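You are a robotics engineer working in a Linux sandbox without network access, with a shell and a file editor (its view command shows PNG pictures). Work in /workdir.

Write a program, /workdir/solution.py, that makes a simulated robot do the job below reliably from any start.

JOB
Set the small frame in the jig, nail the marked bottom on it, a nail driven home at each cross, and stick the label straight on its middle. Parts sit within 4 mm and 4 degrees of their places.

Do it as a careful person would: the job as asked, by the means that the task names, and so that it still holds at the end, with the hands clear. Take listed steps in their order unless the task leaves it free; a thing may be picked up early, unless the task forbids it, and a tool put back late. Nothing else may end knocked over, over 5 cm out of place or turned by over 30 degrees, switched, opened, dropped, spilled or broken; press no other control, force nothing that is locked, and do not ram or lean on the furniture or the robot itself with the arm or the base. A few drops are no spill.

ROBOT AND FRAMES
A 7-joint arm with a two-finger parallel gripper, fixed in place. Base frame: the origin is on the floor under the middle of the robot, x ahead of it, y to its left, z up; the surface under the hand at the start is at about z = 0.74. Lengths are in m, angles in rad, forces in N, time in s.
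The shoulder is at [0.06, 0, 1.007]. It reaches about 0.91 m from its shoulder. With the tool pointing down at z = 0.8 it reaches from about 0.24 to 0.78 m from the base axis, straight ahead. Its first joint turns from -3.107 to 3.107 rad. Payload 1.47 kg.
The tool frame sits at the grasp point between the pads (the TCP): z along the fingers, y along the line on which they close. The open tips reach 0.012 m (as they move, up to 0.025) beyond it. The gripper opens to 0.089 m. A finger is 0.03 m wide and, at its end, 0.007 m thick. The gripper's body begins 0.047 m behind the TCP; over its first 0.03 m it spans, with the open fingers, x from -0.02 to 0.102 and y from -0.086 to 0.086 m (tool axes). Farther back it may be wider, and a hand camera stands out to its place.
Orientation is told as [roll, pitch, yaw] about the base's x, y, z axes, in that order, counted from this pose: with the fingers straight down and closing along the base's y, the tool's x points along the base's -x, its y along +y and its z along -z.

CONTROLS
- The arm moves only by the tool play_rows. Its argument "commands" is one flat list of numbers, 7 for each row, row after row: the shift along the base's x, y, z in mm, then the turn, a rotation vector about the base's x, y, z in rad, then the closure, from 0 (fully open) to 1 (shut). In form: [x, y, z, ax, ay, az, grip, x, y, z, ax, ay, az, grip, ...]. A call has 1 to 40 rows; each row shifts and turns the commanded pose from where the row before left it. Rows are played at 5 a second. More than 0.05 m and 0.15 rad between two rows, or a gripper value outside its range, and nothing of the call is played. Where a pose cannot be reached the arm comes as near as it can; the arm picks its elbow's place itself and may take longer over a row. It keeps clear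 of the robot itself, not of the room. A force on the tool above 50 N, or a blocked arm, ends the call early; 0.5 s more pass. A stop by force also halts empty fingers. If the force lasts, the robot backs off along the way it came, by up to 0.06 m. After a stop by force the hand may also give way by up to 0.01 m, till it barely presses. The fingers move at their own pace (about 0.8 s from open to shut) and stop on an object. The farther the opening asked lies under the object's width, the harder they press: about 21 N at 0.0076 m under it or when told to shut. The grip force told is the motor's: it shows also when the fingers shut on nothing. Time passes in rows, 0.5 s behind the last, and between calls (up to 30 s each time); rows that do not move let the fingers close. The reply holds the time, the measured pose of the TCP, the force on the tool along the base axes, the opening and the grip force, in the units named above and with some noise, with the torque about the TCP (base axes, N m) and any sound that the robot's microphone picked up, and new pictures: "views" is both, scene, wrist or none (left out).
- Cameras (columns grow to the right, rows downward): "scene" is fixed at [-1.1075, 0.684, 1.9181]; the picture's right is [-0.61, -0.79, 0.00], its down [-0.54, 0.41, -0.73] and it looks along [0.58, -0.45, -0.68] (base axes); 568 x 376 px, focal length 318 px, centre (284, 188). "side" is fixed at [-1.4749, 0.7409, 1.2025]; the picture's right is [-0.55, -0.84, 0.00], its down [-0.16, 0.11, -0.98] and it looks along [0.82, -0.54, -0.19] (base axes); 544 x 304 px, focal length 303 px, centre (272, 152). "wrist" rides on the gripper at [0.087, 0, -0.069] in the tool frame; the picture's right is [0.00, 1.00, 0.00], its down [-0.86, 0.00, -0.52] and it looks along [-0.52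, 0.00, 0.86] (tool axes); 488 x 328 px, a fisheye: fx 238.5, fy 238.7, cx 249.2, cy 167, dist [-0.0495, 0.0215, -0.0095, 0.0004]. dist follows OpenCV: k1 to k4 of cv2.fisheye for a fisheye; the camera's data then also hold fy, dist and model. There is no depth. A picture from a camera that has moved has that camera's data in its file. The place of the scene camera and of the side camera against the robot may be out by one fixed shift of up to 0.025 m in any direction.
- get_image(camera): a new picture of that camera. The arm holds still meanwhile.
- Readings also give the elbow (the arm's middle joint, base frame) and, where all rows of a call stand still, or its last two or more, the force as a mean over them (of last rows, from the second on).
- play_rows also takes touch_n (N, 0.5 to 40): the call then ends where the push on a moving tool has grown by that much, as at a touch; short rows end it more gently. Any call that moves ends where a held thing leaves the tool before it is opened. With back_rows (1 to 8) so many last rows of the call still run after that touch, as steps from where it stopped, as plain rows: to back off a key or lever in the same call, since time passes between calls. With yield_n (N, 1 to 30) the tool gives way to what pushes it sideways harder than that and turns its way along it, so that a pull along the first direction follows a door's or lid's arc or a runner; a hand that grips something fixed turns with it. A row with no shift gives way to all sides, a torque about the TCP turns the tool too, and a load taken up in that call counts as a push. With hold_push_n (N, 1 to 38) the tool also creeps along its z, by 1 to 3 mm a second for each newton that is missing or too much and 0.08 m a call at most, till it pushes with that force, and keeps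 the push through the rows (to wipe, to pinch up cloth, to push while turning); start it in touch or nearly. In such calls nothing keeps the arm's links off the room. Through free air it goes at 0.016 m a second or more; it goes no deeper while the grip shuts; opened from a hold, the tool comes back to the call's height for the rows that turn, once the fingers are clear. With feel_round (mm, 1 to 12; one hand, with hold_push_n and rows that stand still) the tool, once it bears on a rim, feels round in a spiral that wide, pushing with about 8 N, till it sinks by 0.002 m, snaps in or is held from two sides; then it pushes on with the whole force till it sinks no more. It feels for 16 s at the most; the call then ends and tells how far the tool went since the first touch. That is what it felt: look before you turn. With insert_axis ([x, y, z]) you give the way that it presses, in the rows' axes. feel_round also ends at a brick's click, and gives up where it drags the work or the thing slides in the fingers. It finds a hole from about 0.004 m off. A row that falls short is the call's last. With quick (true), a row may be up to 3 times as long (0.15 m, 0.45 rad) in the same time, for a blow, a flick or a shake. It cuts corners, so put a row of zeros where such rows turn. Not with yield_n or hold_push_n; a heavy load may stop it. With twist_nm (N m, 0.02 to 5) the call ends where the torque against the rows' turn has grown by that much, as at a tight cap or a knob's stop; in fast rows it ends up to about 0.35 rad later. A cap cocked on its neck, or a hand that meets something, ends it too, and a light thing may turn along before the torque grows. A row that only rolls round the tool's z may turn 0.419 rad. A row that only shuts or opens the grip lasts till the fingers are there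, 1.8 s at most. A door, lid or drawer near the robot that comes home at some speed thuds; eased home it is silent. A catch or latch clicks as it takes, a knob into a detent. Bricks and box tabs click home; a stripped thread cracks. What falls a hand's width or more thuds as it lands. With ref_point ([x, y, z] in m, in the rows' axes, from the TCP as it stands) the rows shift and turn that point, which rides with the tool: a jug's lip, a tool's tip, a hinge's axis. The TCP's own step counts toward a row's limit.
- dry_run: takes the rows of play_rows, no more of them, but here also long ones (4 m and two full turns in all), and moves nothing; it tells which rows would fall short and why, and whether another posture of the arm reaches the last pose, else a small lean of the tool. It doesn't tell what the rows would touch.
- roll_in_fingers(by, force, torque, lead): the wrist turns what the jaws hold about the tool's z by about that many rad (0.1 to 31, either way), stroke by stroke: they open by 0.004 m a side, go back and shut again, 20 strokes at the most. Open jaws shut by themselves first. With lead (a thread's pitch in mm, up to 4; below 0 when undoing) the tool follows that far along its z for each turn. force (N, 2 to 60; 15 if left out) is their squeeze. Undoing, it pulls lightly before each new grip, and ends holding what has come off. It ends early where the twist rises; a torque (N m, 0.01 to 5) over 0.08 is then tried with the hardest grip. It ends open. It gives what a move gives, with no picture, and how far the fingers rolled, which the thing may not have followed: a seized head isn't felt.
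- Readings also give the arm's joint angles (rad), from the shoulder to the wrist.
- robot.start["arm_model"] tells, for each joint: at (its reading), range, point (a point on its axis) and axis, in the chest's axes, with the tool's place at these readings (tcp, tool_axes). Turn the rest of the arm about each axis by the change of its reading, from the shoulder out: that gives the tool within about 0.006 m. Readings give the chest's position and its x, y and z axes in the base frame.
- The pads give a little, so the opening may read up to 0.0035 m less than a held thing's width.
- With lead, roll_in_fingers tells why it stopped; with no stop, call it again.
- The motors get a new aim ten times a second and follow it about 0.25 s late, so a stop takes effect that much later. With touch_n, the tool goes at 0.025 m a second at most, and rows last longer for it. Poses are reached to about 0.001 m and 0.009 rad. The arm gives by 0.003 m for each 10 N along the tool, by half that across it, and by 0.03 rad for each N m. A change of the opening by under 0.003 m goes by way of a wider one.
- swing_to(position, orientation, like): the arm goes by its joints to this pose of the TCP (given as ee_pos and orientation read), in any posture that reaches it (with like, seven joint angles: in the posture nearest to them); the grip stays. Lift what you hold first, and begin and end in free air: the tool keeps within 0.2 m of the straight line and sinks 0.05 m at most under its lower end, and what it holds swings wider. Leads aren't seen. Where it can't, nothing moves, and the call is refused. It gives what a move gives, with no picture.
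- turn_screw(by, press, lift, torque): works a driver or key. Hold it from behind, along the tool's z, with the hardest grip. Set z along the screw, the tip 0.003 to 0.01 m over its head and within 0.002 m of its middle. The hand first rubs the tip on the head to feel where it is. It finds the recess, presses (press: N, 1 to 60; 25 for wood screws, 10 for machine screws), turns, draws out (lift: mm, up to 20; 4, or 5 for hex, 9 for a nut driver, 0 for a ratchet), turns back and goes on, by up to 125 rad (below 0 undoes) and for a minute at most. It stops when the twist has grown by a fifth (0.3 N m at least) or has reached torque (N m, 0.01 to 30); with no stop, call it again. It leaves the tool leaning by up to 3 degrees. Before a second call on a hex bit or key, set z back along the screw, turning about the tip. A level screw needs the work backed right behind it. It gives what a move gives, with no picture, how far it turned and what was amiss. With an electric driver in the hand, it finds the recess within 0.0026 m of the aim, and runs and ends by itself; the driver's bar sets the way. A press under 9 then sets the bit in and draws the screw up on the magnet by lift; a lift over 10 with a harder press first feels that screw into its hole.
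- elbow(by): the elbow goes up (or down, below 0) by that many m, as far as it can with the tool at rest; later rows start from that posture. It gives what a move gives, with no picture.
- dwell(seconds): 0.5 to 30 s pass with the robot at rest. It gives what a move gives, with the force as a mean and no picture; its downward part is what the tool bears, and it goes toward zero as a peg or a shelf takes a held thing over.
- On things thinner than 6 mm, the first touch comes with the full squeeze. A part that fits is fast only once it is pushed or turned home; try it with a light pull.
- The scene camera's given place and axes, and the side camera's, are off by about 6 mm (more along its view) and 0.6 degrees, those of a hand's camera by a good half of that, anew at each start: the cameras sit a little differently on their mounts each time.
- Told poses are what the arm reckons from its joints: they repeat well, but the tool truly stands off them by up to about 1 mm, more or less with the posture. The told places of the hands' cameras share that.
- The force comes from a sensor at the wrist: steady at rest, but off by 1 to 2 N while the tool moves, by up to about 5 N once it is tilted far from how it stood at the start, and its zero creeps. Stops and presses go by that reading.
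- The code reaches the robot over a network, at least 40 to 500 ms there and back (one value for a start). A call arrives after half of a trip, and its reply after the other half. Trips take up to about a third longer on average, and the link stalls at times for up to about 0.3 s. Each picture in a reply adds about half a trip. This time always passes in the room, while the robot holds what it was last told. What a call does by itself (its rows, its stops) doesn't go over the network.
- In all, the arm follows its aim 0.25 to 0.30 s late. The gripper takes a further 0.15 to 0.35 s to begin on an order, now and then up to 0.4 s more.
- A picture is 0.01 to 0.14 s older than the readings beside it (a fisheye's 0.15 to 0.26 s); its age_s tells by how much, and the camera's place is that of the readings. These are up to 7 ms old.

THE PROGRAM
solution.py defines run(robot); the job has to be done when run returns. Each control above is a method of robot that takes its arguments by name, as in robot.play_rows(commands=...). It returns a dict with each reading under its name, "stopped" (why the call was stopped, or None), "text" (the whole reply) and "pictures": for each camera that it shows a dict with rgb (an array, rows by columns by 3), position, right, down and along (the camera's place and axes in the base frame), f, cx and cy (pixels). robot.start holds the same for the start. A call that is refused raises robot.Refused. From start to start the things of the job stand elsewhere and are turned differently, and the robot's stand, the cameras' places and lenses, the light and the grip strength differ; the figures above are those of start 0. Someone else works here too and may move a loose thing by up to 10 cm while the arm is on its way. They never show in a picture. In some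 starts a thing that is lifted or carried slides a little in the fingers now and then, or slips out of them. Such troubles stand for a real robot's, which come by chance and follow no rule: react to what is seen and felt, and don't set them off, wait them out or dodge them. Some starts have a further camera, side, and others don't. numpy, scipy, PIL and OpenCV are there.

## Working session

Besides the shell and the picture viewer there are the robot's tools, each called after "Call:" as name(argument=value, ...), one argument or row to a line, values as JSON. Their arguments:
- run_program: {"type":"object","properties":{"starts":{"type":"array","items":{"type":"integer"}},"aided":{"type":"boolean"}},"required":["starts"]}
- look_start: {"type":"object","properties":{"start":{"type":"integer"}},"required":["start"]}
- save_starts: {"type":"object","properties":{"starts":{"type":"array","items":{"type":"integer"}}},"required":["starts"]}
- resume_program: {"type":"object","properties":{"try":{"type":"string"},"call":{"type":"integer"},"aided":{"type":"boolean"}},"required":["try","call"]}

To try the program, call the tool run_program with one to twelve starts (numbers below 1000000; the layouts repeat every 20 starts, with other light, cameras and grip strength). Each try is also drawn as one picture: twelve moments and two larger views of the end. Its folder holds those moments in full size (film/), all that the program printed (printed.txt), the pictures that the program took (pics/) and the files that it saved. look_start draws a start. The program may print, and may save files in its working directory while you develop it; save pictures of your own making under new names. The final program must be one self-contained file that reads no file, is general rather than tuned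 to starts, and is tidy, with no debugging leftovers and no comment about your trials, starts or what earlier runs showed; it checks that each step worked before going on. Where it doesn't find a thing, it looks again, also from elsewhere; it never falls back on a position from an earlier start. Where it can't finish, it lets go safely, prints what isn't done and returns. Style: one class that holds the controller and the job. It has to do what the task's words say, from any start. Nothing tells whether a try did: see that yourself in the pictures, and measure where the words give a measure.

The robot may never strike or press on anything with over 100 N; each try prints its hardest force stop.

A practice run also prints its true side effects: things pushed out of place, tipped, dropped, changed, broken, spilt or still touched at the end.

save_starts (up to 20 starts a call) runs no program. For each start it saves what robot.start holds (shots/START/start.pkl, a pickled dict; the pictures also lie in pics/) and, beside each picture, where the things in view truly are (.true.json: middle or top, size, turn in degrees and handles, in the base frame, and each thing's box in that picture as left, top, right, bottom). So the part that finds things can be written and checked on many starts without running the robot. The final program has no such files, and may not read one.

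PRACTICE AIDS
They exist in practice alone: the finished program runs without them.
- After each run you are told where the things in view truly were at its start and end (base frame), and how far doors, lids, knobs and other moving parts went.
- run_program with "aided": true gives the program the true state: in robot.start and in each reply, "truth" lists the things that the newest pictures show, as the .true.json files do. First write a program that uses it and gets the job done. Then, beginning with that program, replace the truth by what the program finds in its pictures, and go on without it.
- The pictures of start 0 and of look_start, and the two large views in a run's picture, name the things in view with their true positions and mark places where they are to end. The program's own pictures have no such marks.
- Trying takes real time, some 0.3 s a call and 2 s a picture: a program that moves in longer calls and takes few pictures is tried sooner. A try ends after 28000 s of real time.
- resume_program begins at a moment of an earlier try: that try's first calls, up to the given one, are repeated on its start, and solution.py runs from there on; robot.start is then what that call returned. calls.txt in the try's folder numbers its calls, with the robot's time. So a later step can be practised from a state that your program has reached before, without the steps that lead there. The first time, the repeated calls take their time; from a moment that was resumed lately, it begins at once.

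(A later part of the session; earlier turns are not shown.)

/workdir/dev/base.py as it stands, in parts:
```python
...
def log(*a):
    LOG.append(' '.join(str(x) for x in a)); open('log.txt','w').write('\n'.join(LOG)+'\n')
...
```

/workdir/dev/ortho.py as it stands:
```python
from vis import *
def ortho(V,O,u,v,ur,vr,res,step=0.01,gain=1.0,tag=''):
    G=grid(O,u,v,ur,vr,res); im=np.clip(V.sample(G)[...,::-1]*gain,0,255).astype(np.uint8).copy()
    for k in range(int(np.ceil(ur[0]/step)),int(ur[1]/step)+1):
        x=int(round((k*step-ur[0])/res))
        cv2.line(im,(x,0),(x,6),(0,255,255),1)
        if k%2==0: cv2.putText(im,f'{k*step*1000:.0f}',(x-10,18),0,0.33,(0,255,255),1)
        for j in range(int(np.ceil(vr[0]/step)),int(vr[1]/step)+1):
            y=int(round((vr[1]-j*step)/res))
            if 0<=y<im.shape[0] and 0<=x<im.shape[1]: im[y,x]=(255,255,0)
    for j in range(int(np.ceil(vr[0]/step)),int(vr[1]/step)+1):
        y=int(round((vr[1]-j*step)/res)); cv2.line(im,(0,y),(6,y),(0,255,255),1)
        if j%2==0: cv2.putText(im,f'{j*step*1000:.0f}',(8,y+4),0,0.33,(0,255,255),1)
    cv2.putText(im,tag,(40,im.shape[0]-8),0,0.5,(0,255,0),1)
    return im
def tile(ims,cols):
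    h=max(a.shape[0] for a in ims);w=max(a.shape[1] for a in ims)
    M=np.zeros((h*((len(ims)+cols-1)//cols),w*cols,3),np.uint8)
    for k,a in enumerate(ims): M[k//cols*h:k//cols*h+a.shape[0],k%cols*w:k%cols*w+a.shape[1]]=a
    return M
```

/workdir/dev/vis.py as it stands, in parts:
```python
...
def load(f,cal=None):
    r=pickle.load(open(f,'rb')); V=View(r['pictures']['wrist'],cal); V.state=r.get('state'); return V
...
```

View /tmp/a.png

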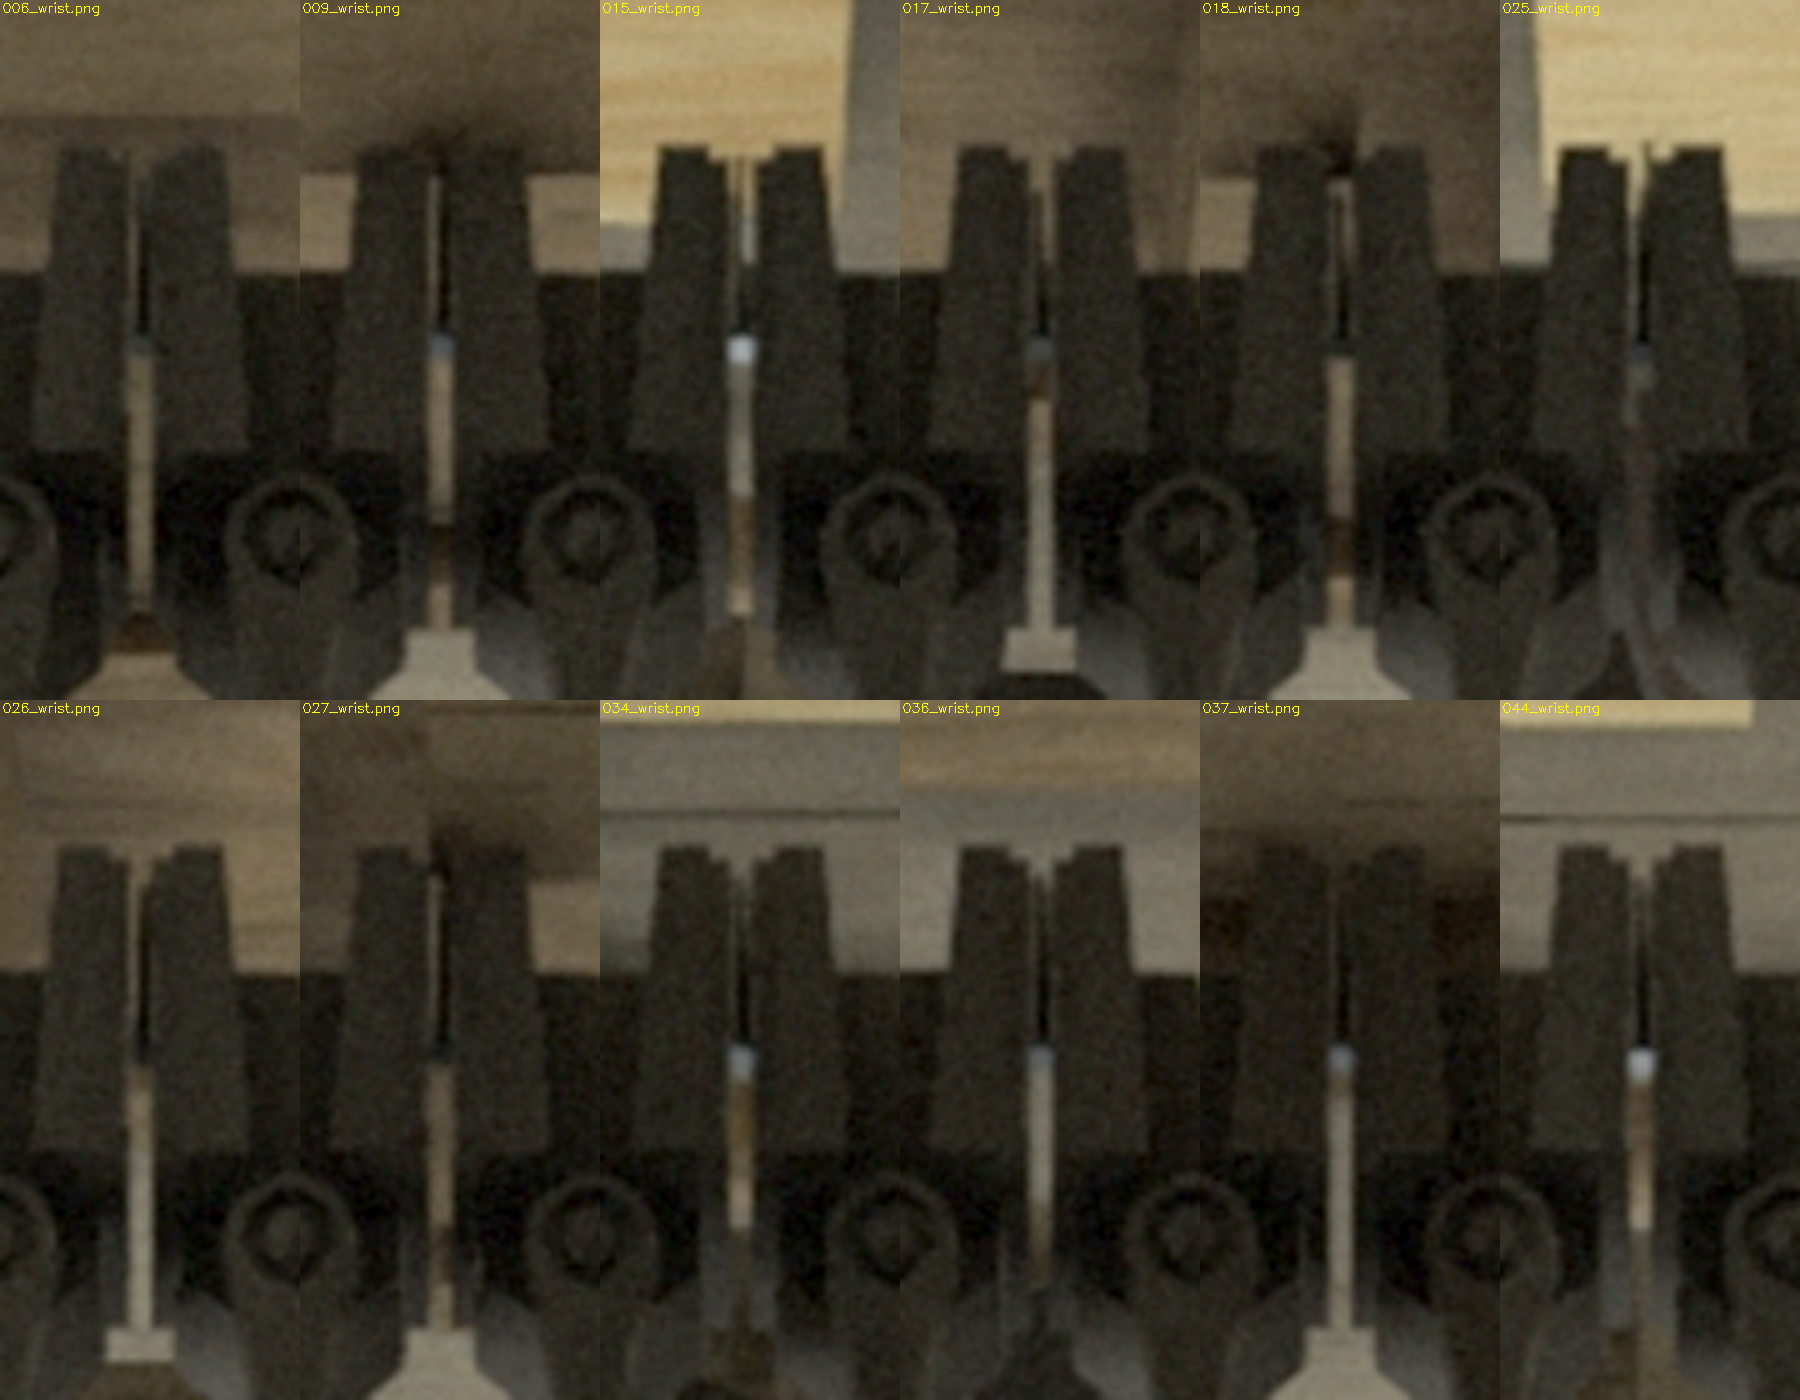

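```bash
cd /workdir; cat > /tmp/t.py <<'EOF'
import cv2,numpy as np
ims=[]
for i in [0,1,2,4,5,8,12,19]:
    a=cv2.imread(f'shots/{i}/pics/000_wrist.png').astype(np.float32); l=np.log(cv2.GaussianBlur(a,(0,0),1)+10)
    w=l[...,2]-l[...,0]; m=np.median(w[60:200,120:380]); y=l.mean(2); my=np.median(y[60:200,120:380])
    ims.append(np.hstack([np.clip((w-m)*300+90,0,255),np.clip((y-my)*130+110,0,255)]))
M=np.vstack([np.hstack(ims[k:k+2]) for k in range(0,8,2)]); cv2.imwrite('/tmp/a.png',cv2.resize(M,None,fx=0.85,fy=0.85))
EOF
python3 /tmp/t.py; grep -n "boxes\|def model\|lambda" dev/*.py | grep -v edges.py | head -20; ls dev
```

```text
dev/labtest.py:2:    b=B(robot,None); b.brief=lambda *a:None
dev/labtest2.py:3:    b=B(robot,None); b.brief=lambda *a:None; b.grip=1
all.sh
base.py
cal0.npy
crop.py
edges.py
exp1.py
exp2.py
exp3.py
exp4.py
exp5.py
kin.py
lab.py
labtest.py
labtest2.py
logs.sh
mont.py
ortho.py
seat.py
sh2.sh
show.sh
t1.py
t2.py
t3.py
t4.py
t5.py
t6.py
t7.py
t8.py
vis.py[ WARN:0@0.108] global loadsave.cpp:1063 imwrite_ Unsupported depth image for selected encoder is fallbacked to CV_8U.
```

View /tmp/a.png

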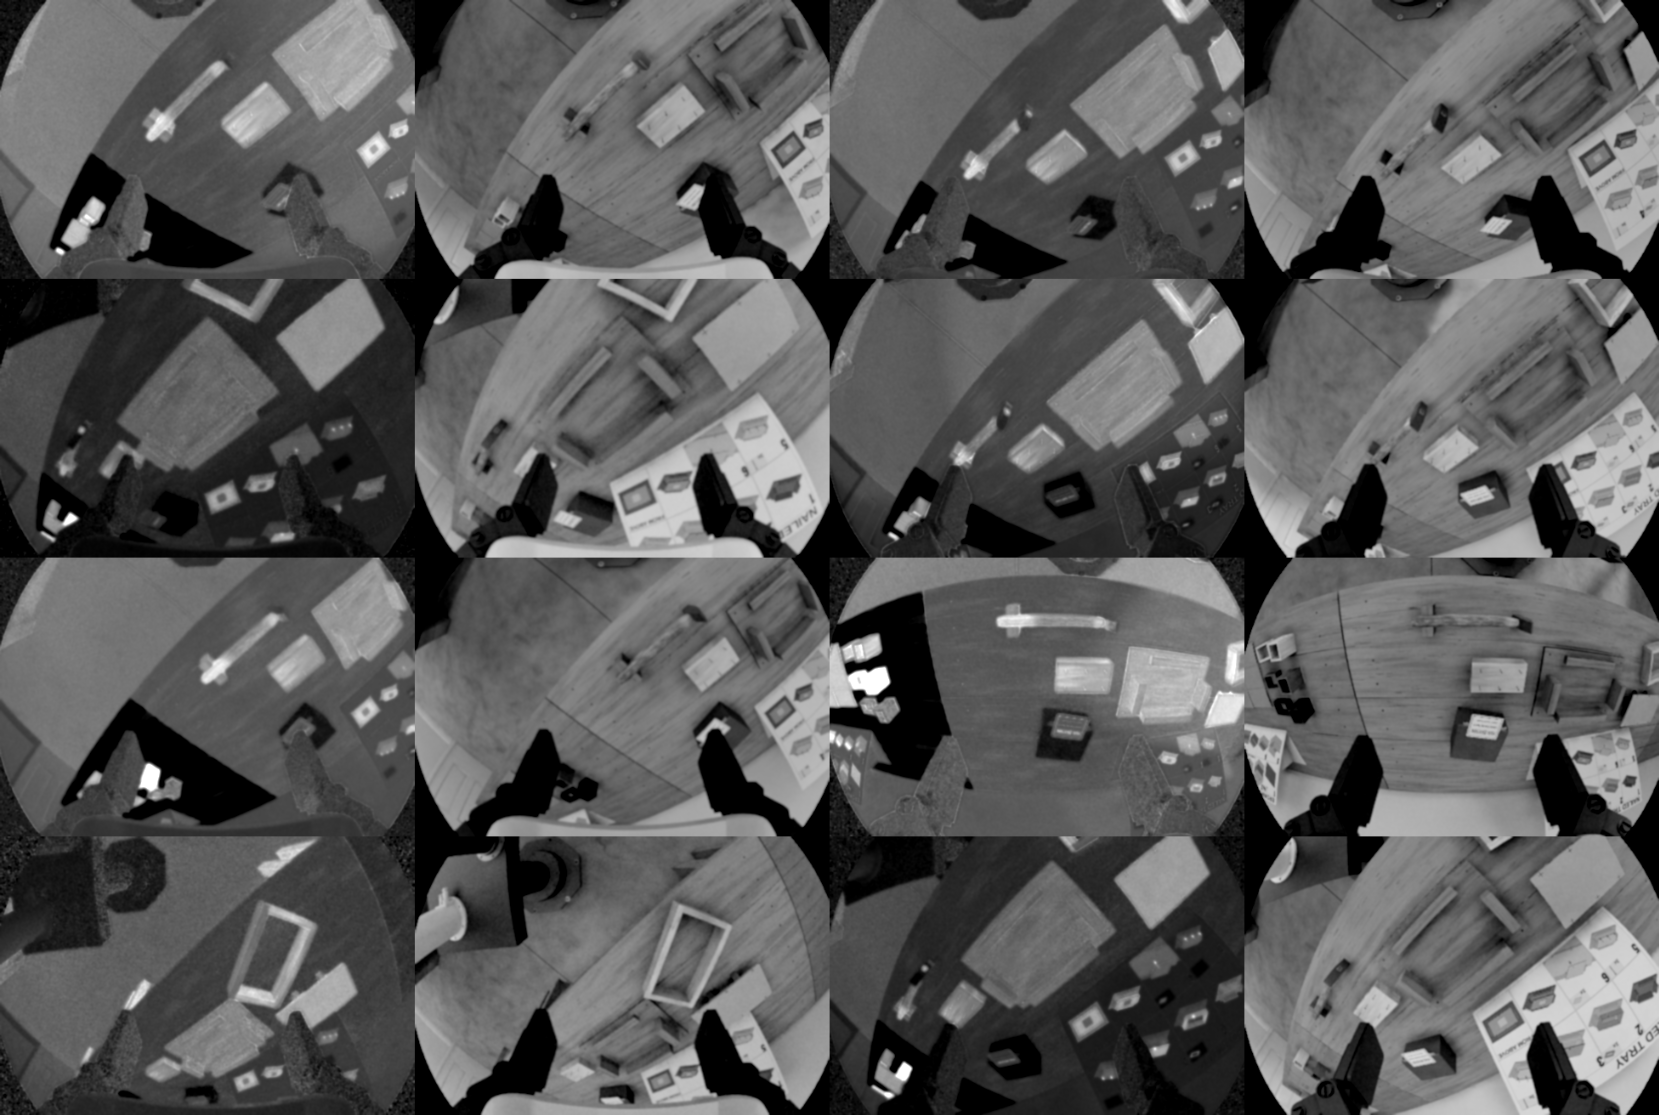

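```bash
cd /workdir/dev; grep -l "fit(" t*.py; cat $(grep -l "fit(" t*.py | head -2) | head -60; sed -n '/^def run/,$p' ../runs/002_start0/solution.py | head -5; python3 -c "
import pickle;s=pickle.load(open('/workdir/shots/3/start.pkl','rb'));print(s['arm_model']);print(s['text'][:1500])"
```

```text
t5.py
from edges import *
import glob
x6=np.load('cal0.npy')
views=[load(f,x6[1:]) for f in sorted(glob.glob('/workdir/runs/003_start0/v*.pkl'))]
a=np.radians(-45); u=np.array([np.cos(a),np.sin(a),0]); v=np.array([-np.sin(a),np.cos(a),0]); O=np.array([0.154,0.748,0])
def jig(x):
    cu,cv,yaw,A,Bq,zb,iu,iv,th,zt,zl,lf,e0,e1,zf,ivn=x
    return [(-A,A,-Bq,Bq,0.74,zb),(-lf,lf,iv,iv+th,zb,zf),(-lf,lf,-ivn-th,-ivn,zb,zl),(iu,iu+th,e0,e1,zb,zt),(-iu-th,-iu,e0,e1,zb,zt)],rz(a+yaw),O+cu*u+cv*v
x,e=fit(views[:9],jig,[0.2995,-0.06,0,0.14,0.095,0.75,0.1075,0.0625,0.02,0.80,0.765,0.085,-0.03,0.05,0.80,0.0625]); print('jig',x*1000,e); xj=x
def blk(x): return [(-x[3],x[3],-x[4],x[4],0.74,x[5])],rz(a+x[2]),O+x[0]*u+x[1]*v
xb,e=fit(views[7:13],blk,[0.545,-0.085,0,0.055,0.035,0.775],reaches=(12,8,4,3,2)); print('block',xb*1000,e)
def brd(x): return [(-x[3],x[3],-x[4],x[4],x[5]-0.006,x[5])],rz(a+x[2]),O+x[0]*u+x[1]*v
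x,e=fit(views[:3]+views[18:22],brd,[0,0,0,0.105,0.06,0.791]); print('board',x*1000,e)
def frm(x):
    A,Bq,z,th=x[3:]
    return [(-A,A,Bq-th,Bq,0.74,z),(-A,A,-Bq,-Bq+th,0.74,z),(A-th,A,-Bq+th,Bq-th,0.74,z),(-A,-A+th,-Bq+th,Bq-th,0.74,z)],rz(a+x[2]),O+x[0]*u+x[1]*v
x,e=fit(views[:3]+views[18:22],frm,[-0.006,-0.164,np.radians(-17),0.105,0.06,0.786,0.012]); print('frame',x*1000,e)
cv2.imwrite('/tmp/a.png',tile([draw(views[4],*jig(xj),sc=2),draw(views[6],*jig(xj),sc=2),draw(views[8],*blk(xb),sc=2),draw(views[21],*frm(x),sc=2)],2))
def run(robot):
    b=B(robot)
    print(robot.start.get('truth'))
    # bench frame for start 0 : u along bench (-45deg), v away from robot
    a=np.radians(45); v=np.array([np.cos(a),np.sin(a),0]); u=np.array([np.sin(a),-np.cos(a),0])
{'at': [1.45107, -0.32009, 0.01117, 2.23367, 0.00367, 1.22732, -1.6818], 'range': [[-3.05433, 3.05433], [-2.02458, 2.05949], [-3.05433, 3.05433], [-0.05236, 3.15905], [-3.05433, 3.05433], [-1.65806, 3.10669], [-3.05433, 3.05433]], 'point': [[0.06, 0.0, 0.0], [0.06, 0.0, 0.0], [0.049, -0.0915, 0.2781], [0.0544, -0.042, 0.2946], [0.0925, 0.3045, 0.2525], [0.0925, 0.3045, 0.2525], [0.1009, 0.3801, 0.1555]], 'axis': [[0.0, 0.0, 1.0], [-0.9928, 0.1195, 0.0], [-0.0376, -0.3124, 0.9492], [-0.994, 0.109, -0.0035], [0.1038, 0.936, -0.3362], [-0.9939, 0.1102, -0.0001], [0.0002, 0.0006, -1.0]], 'slides': [False, False, False, False, False, False, False], 'tcp': [0.1009, 0.3802, 0.0057], 'tool_axes': [[-1.0, -0.0007, -0.0002], [-0.0007, 1.0, 0.0006], [0.0002, 0.0006, -1.0]]}
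time_s: 0.0
ee_pos: [0.101, 0.3801, 1.0129]
orientation: [0.0, 0.0, 0.0]
force: [0.0, 0.0, 0.0]
moment: [0.0, 0.0, 0.0]
gripper_width: 0.0888
finger_force: 0.0
joint angles: [1.45, -0.319, 0.01, 2.234, 0.003, 1.227, -1.682]
elbow: [0.0539, -0.042, 1.3021]
chest position: [-0.0002, 0.0001, 1.007]
chest axes: [[1.0, 0.0, 0.0], [0.0, 1.0, 0.0], [0.0, 0.0, 1.0]]
```

```bash
cd /workdir/dev; time python3 t5.py
```

```text
jig [299.1743 -61.8335  -0.0949 139.7909  95.1025 751.412  106.4438  63.4693  19.9729 801.1474 766.0396  84.8045 -27.8414  51.2425 800.8857  60.758 ] 0.19890991861828106
block [544.1778 -85.2922  -0.0141  60.1391  35.2838 768.9995] 0.15396744019781963
board [ -0.4072  -0.048   -0.8077 104.6758  60.4465 790.4467] 0.2027534559057082
frame [  -6.4075 -164.3769 -296.6082  105.6394   61.0419  785.0452   12.1941] 0.18488749296286514
real	0m3.269s
user	0m5.294s
sys	0m0.203s
```

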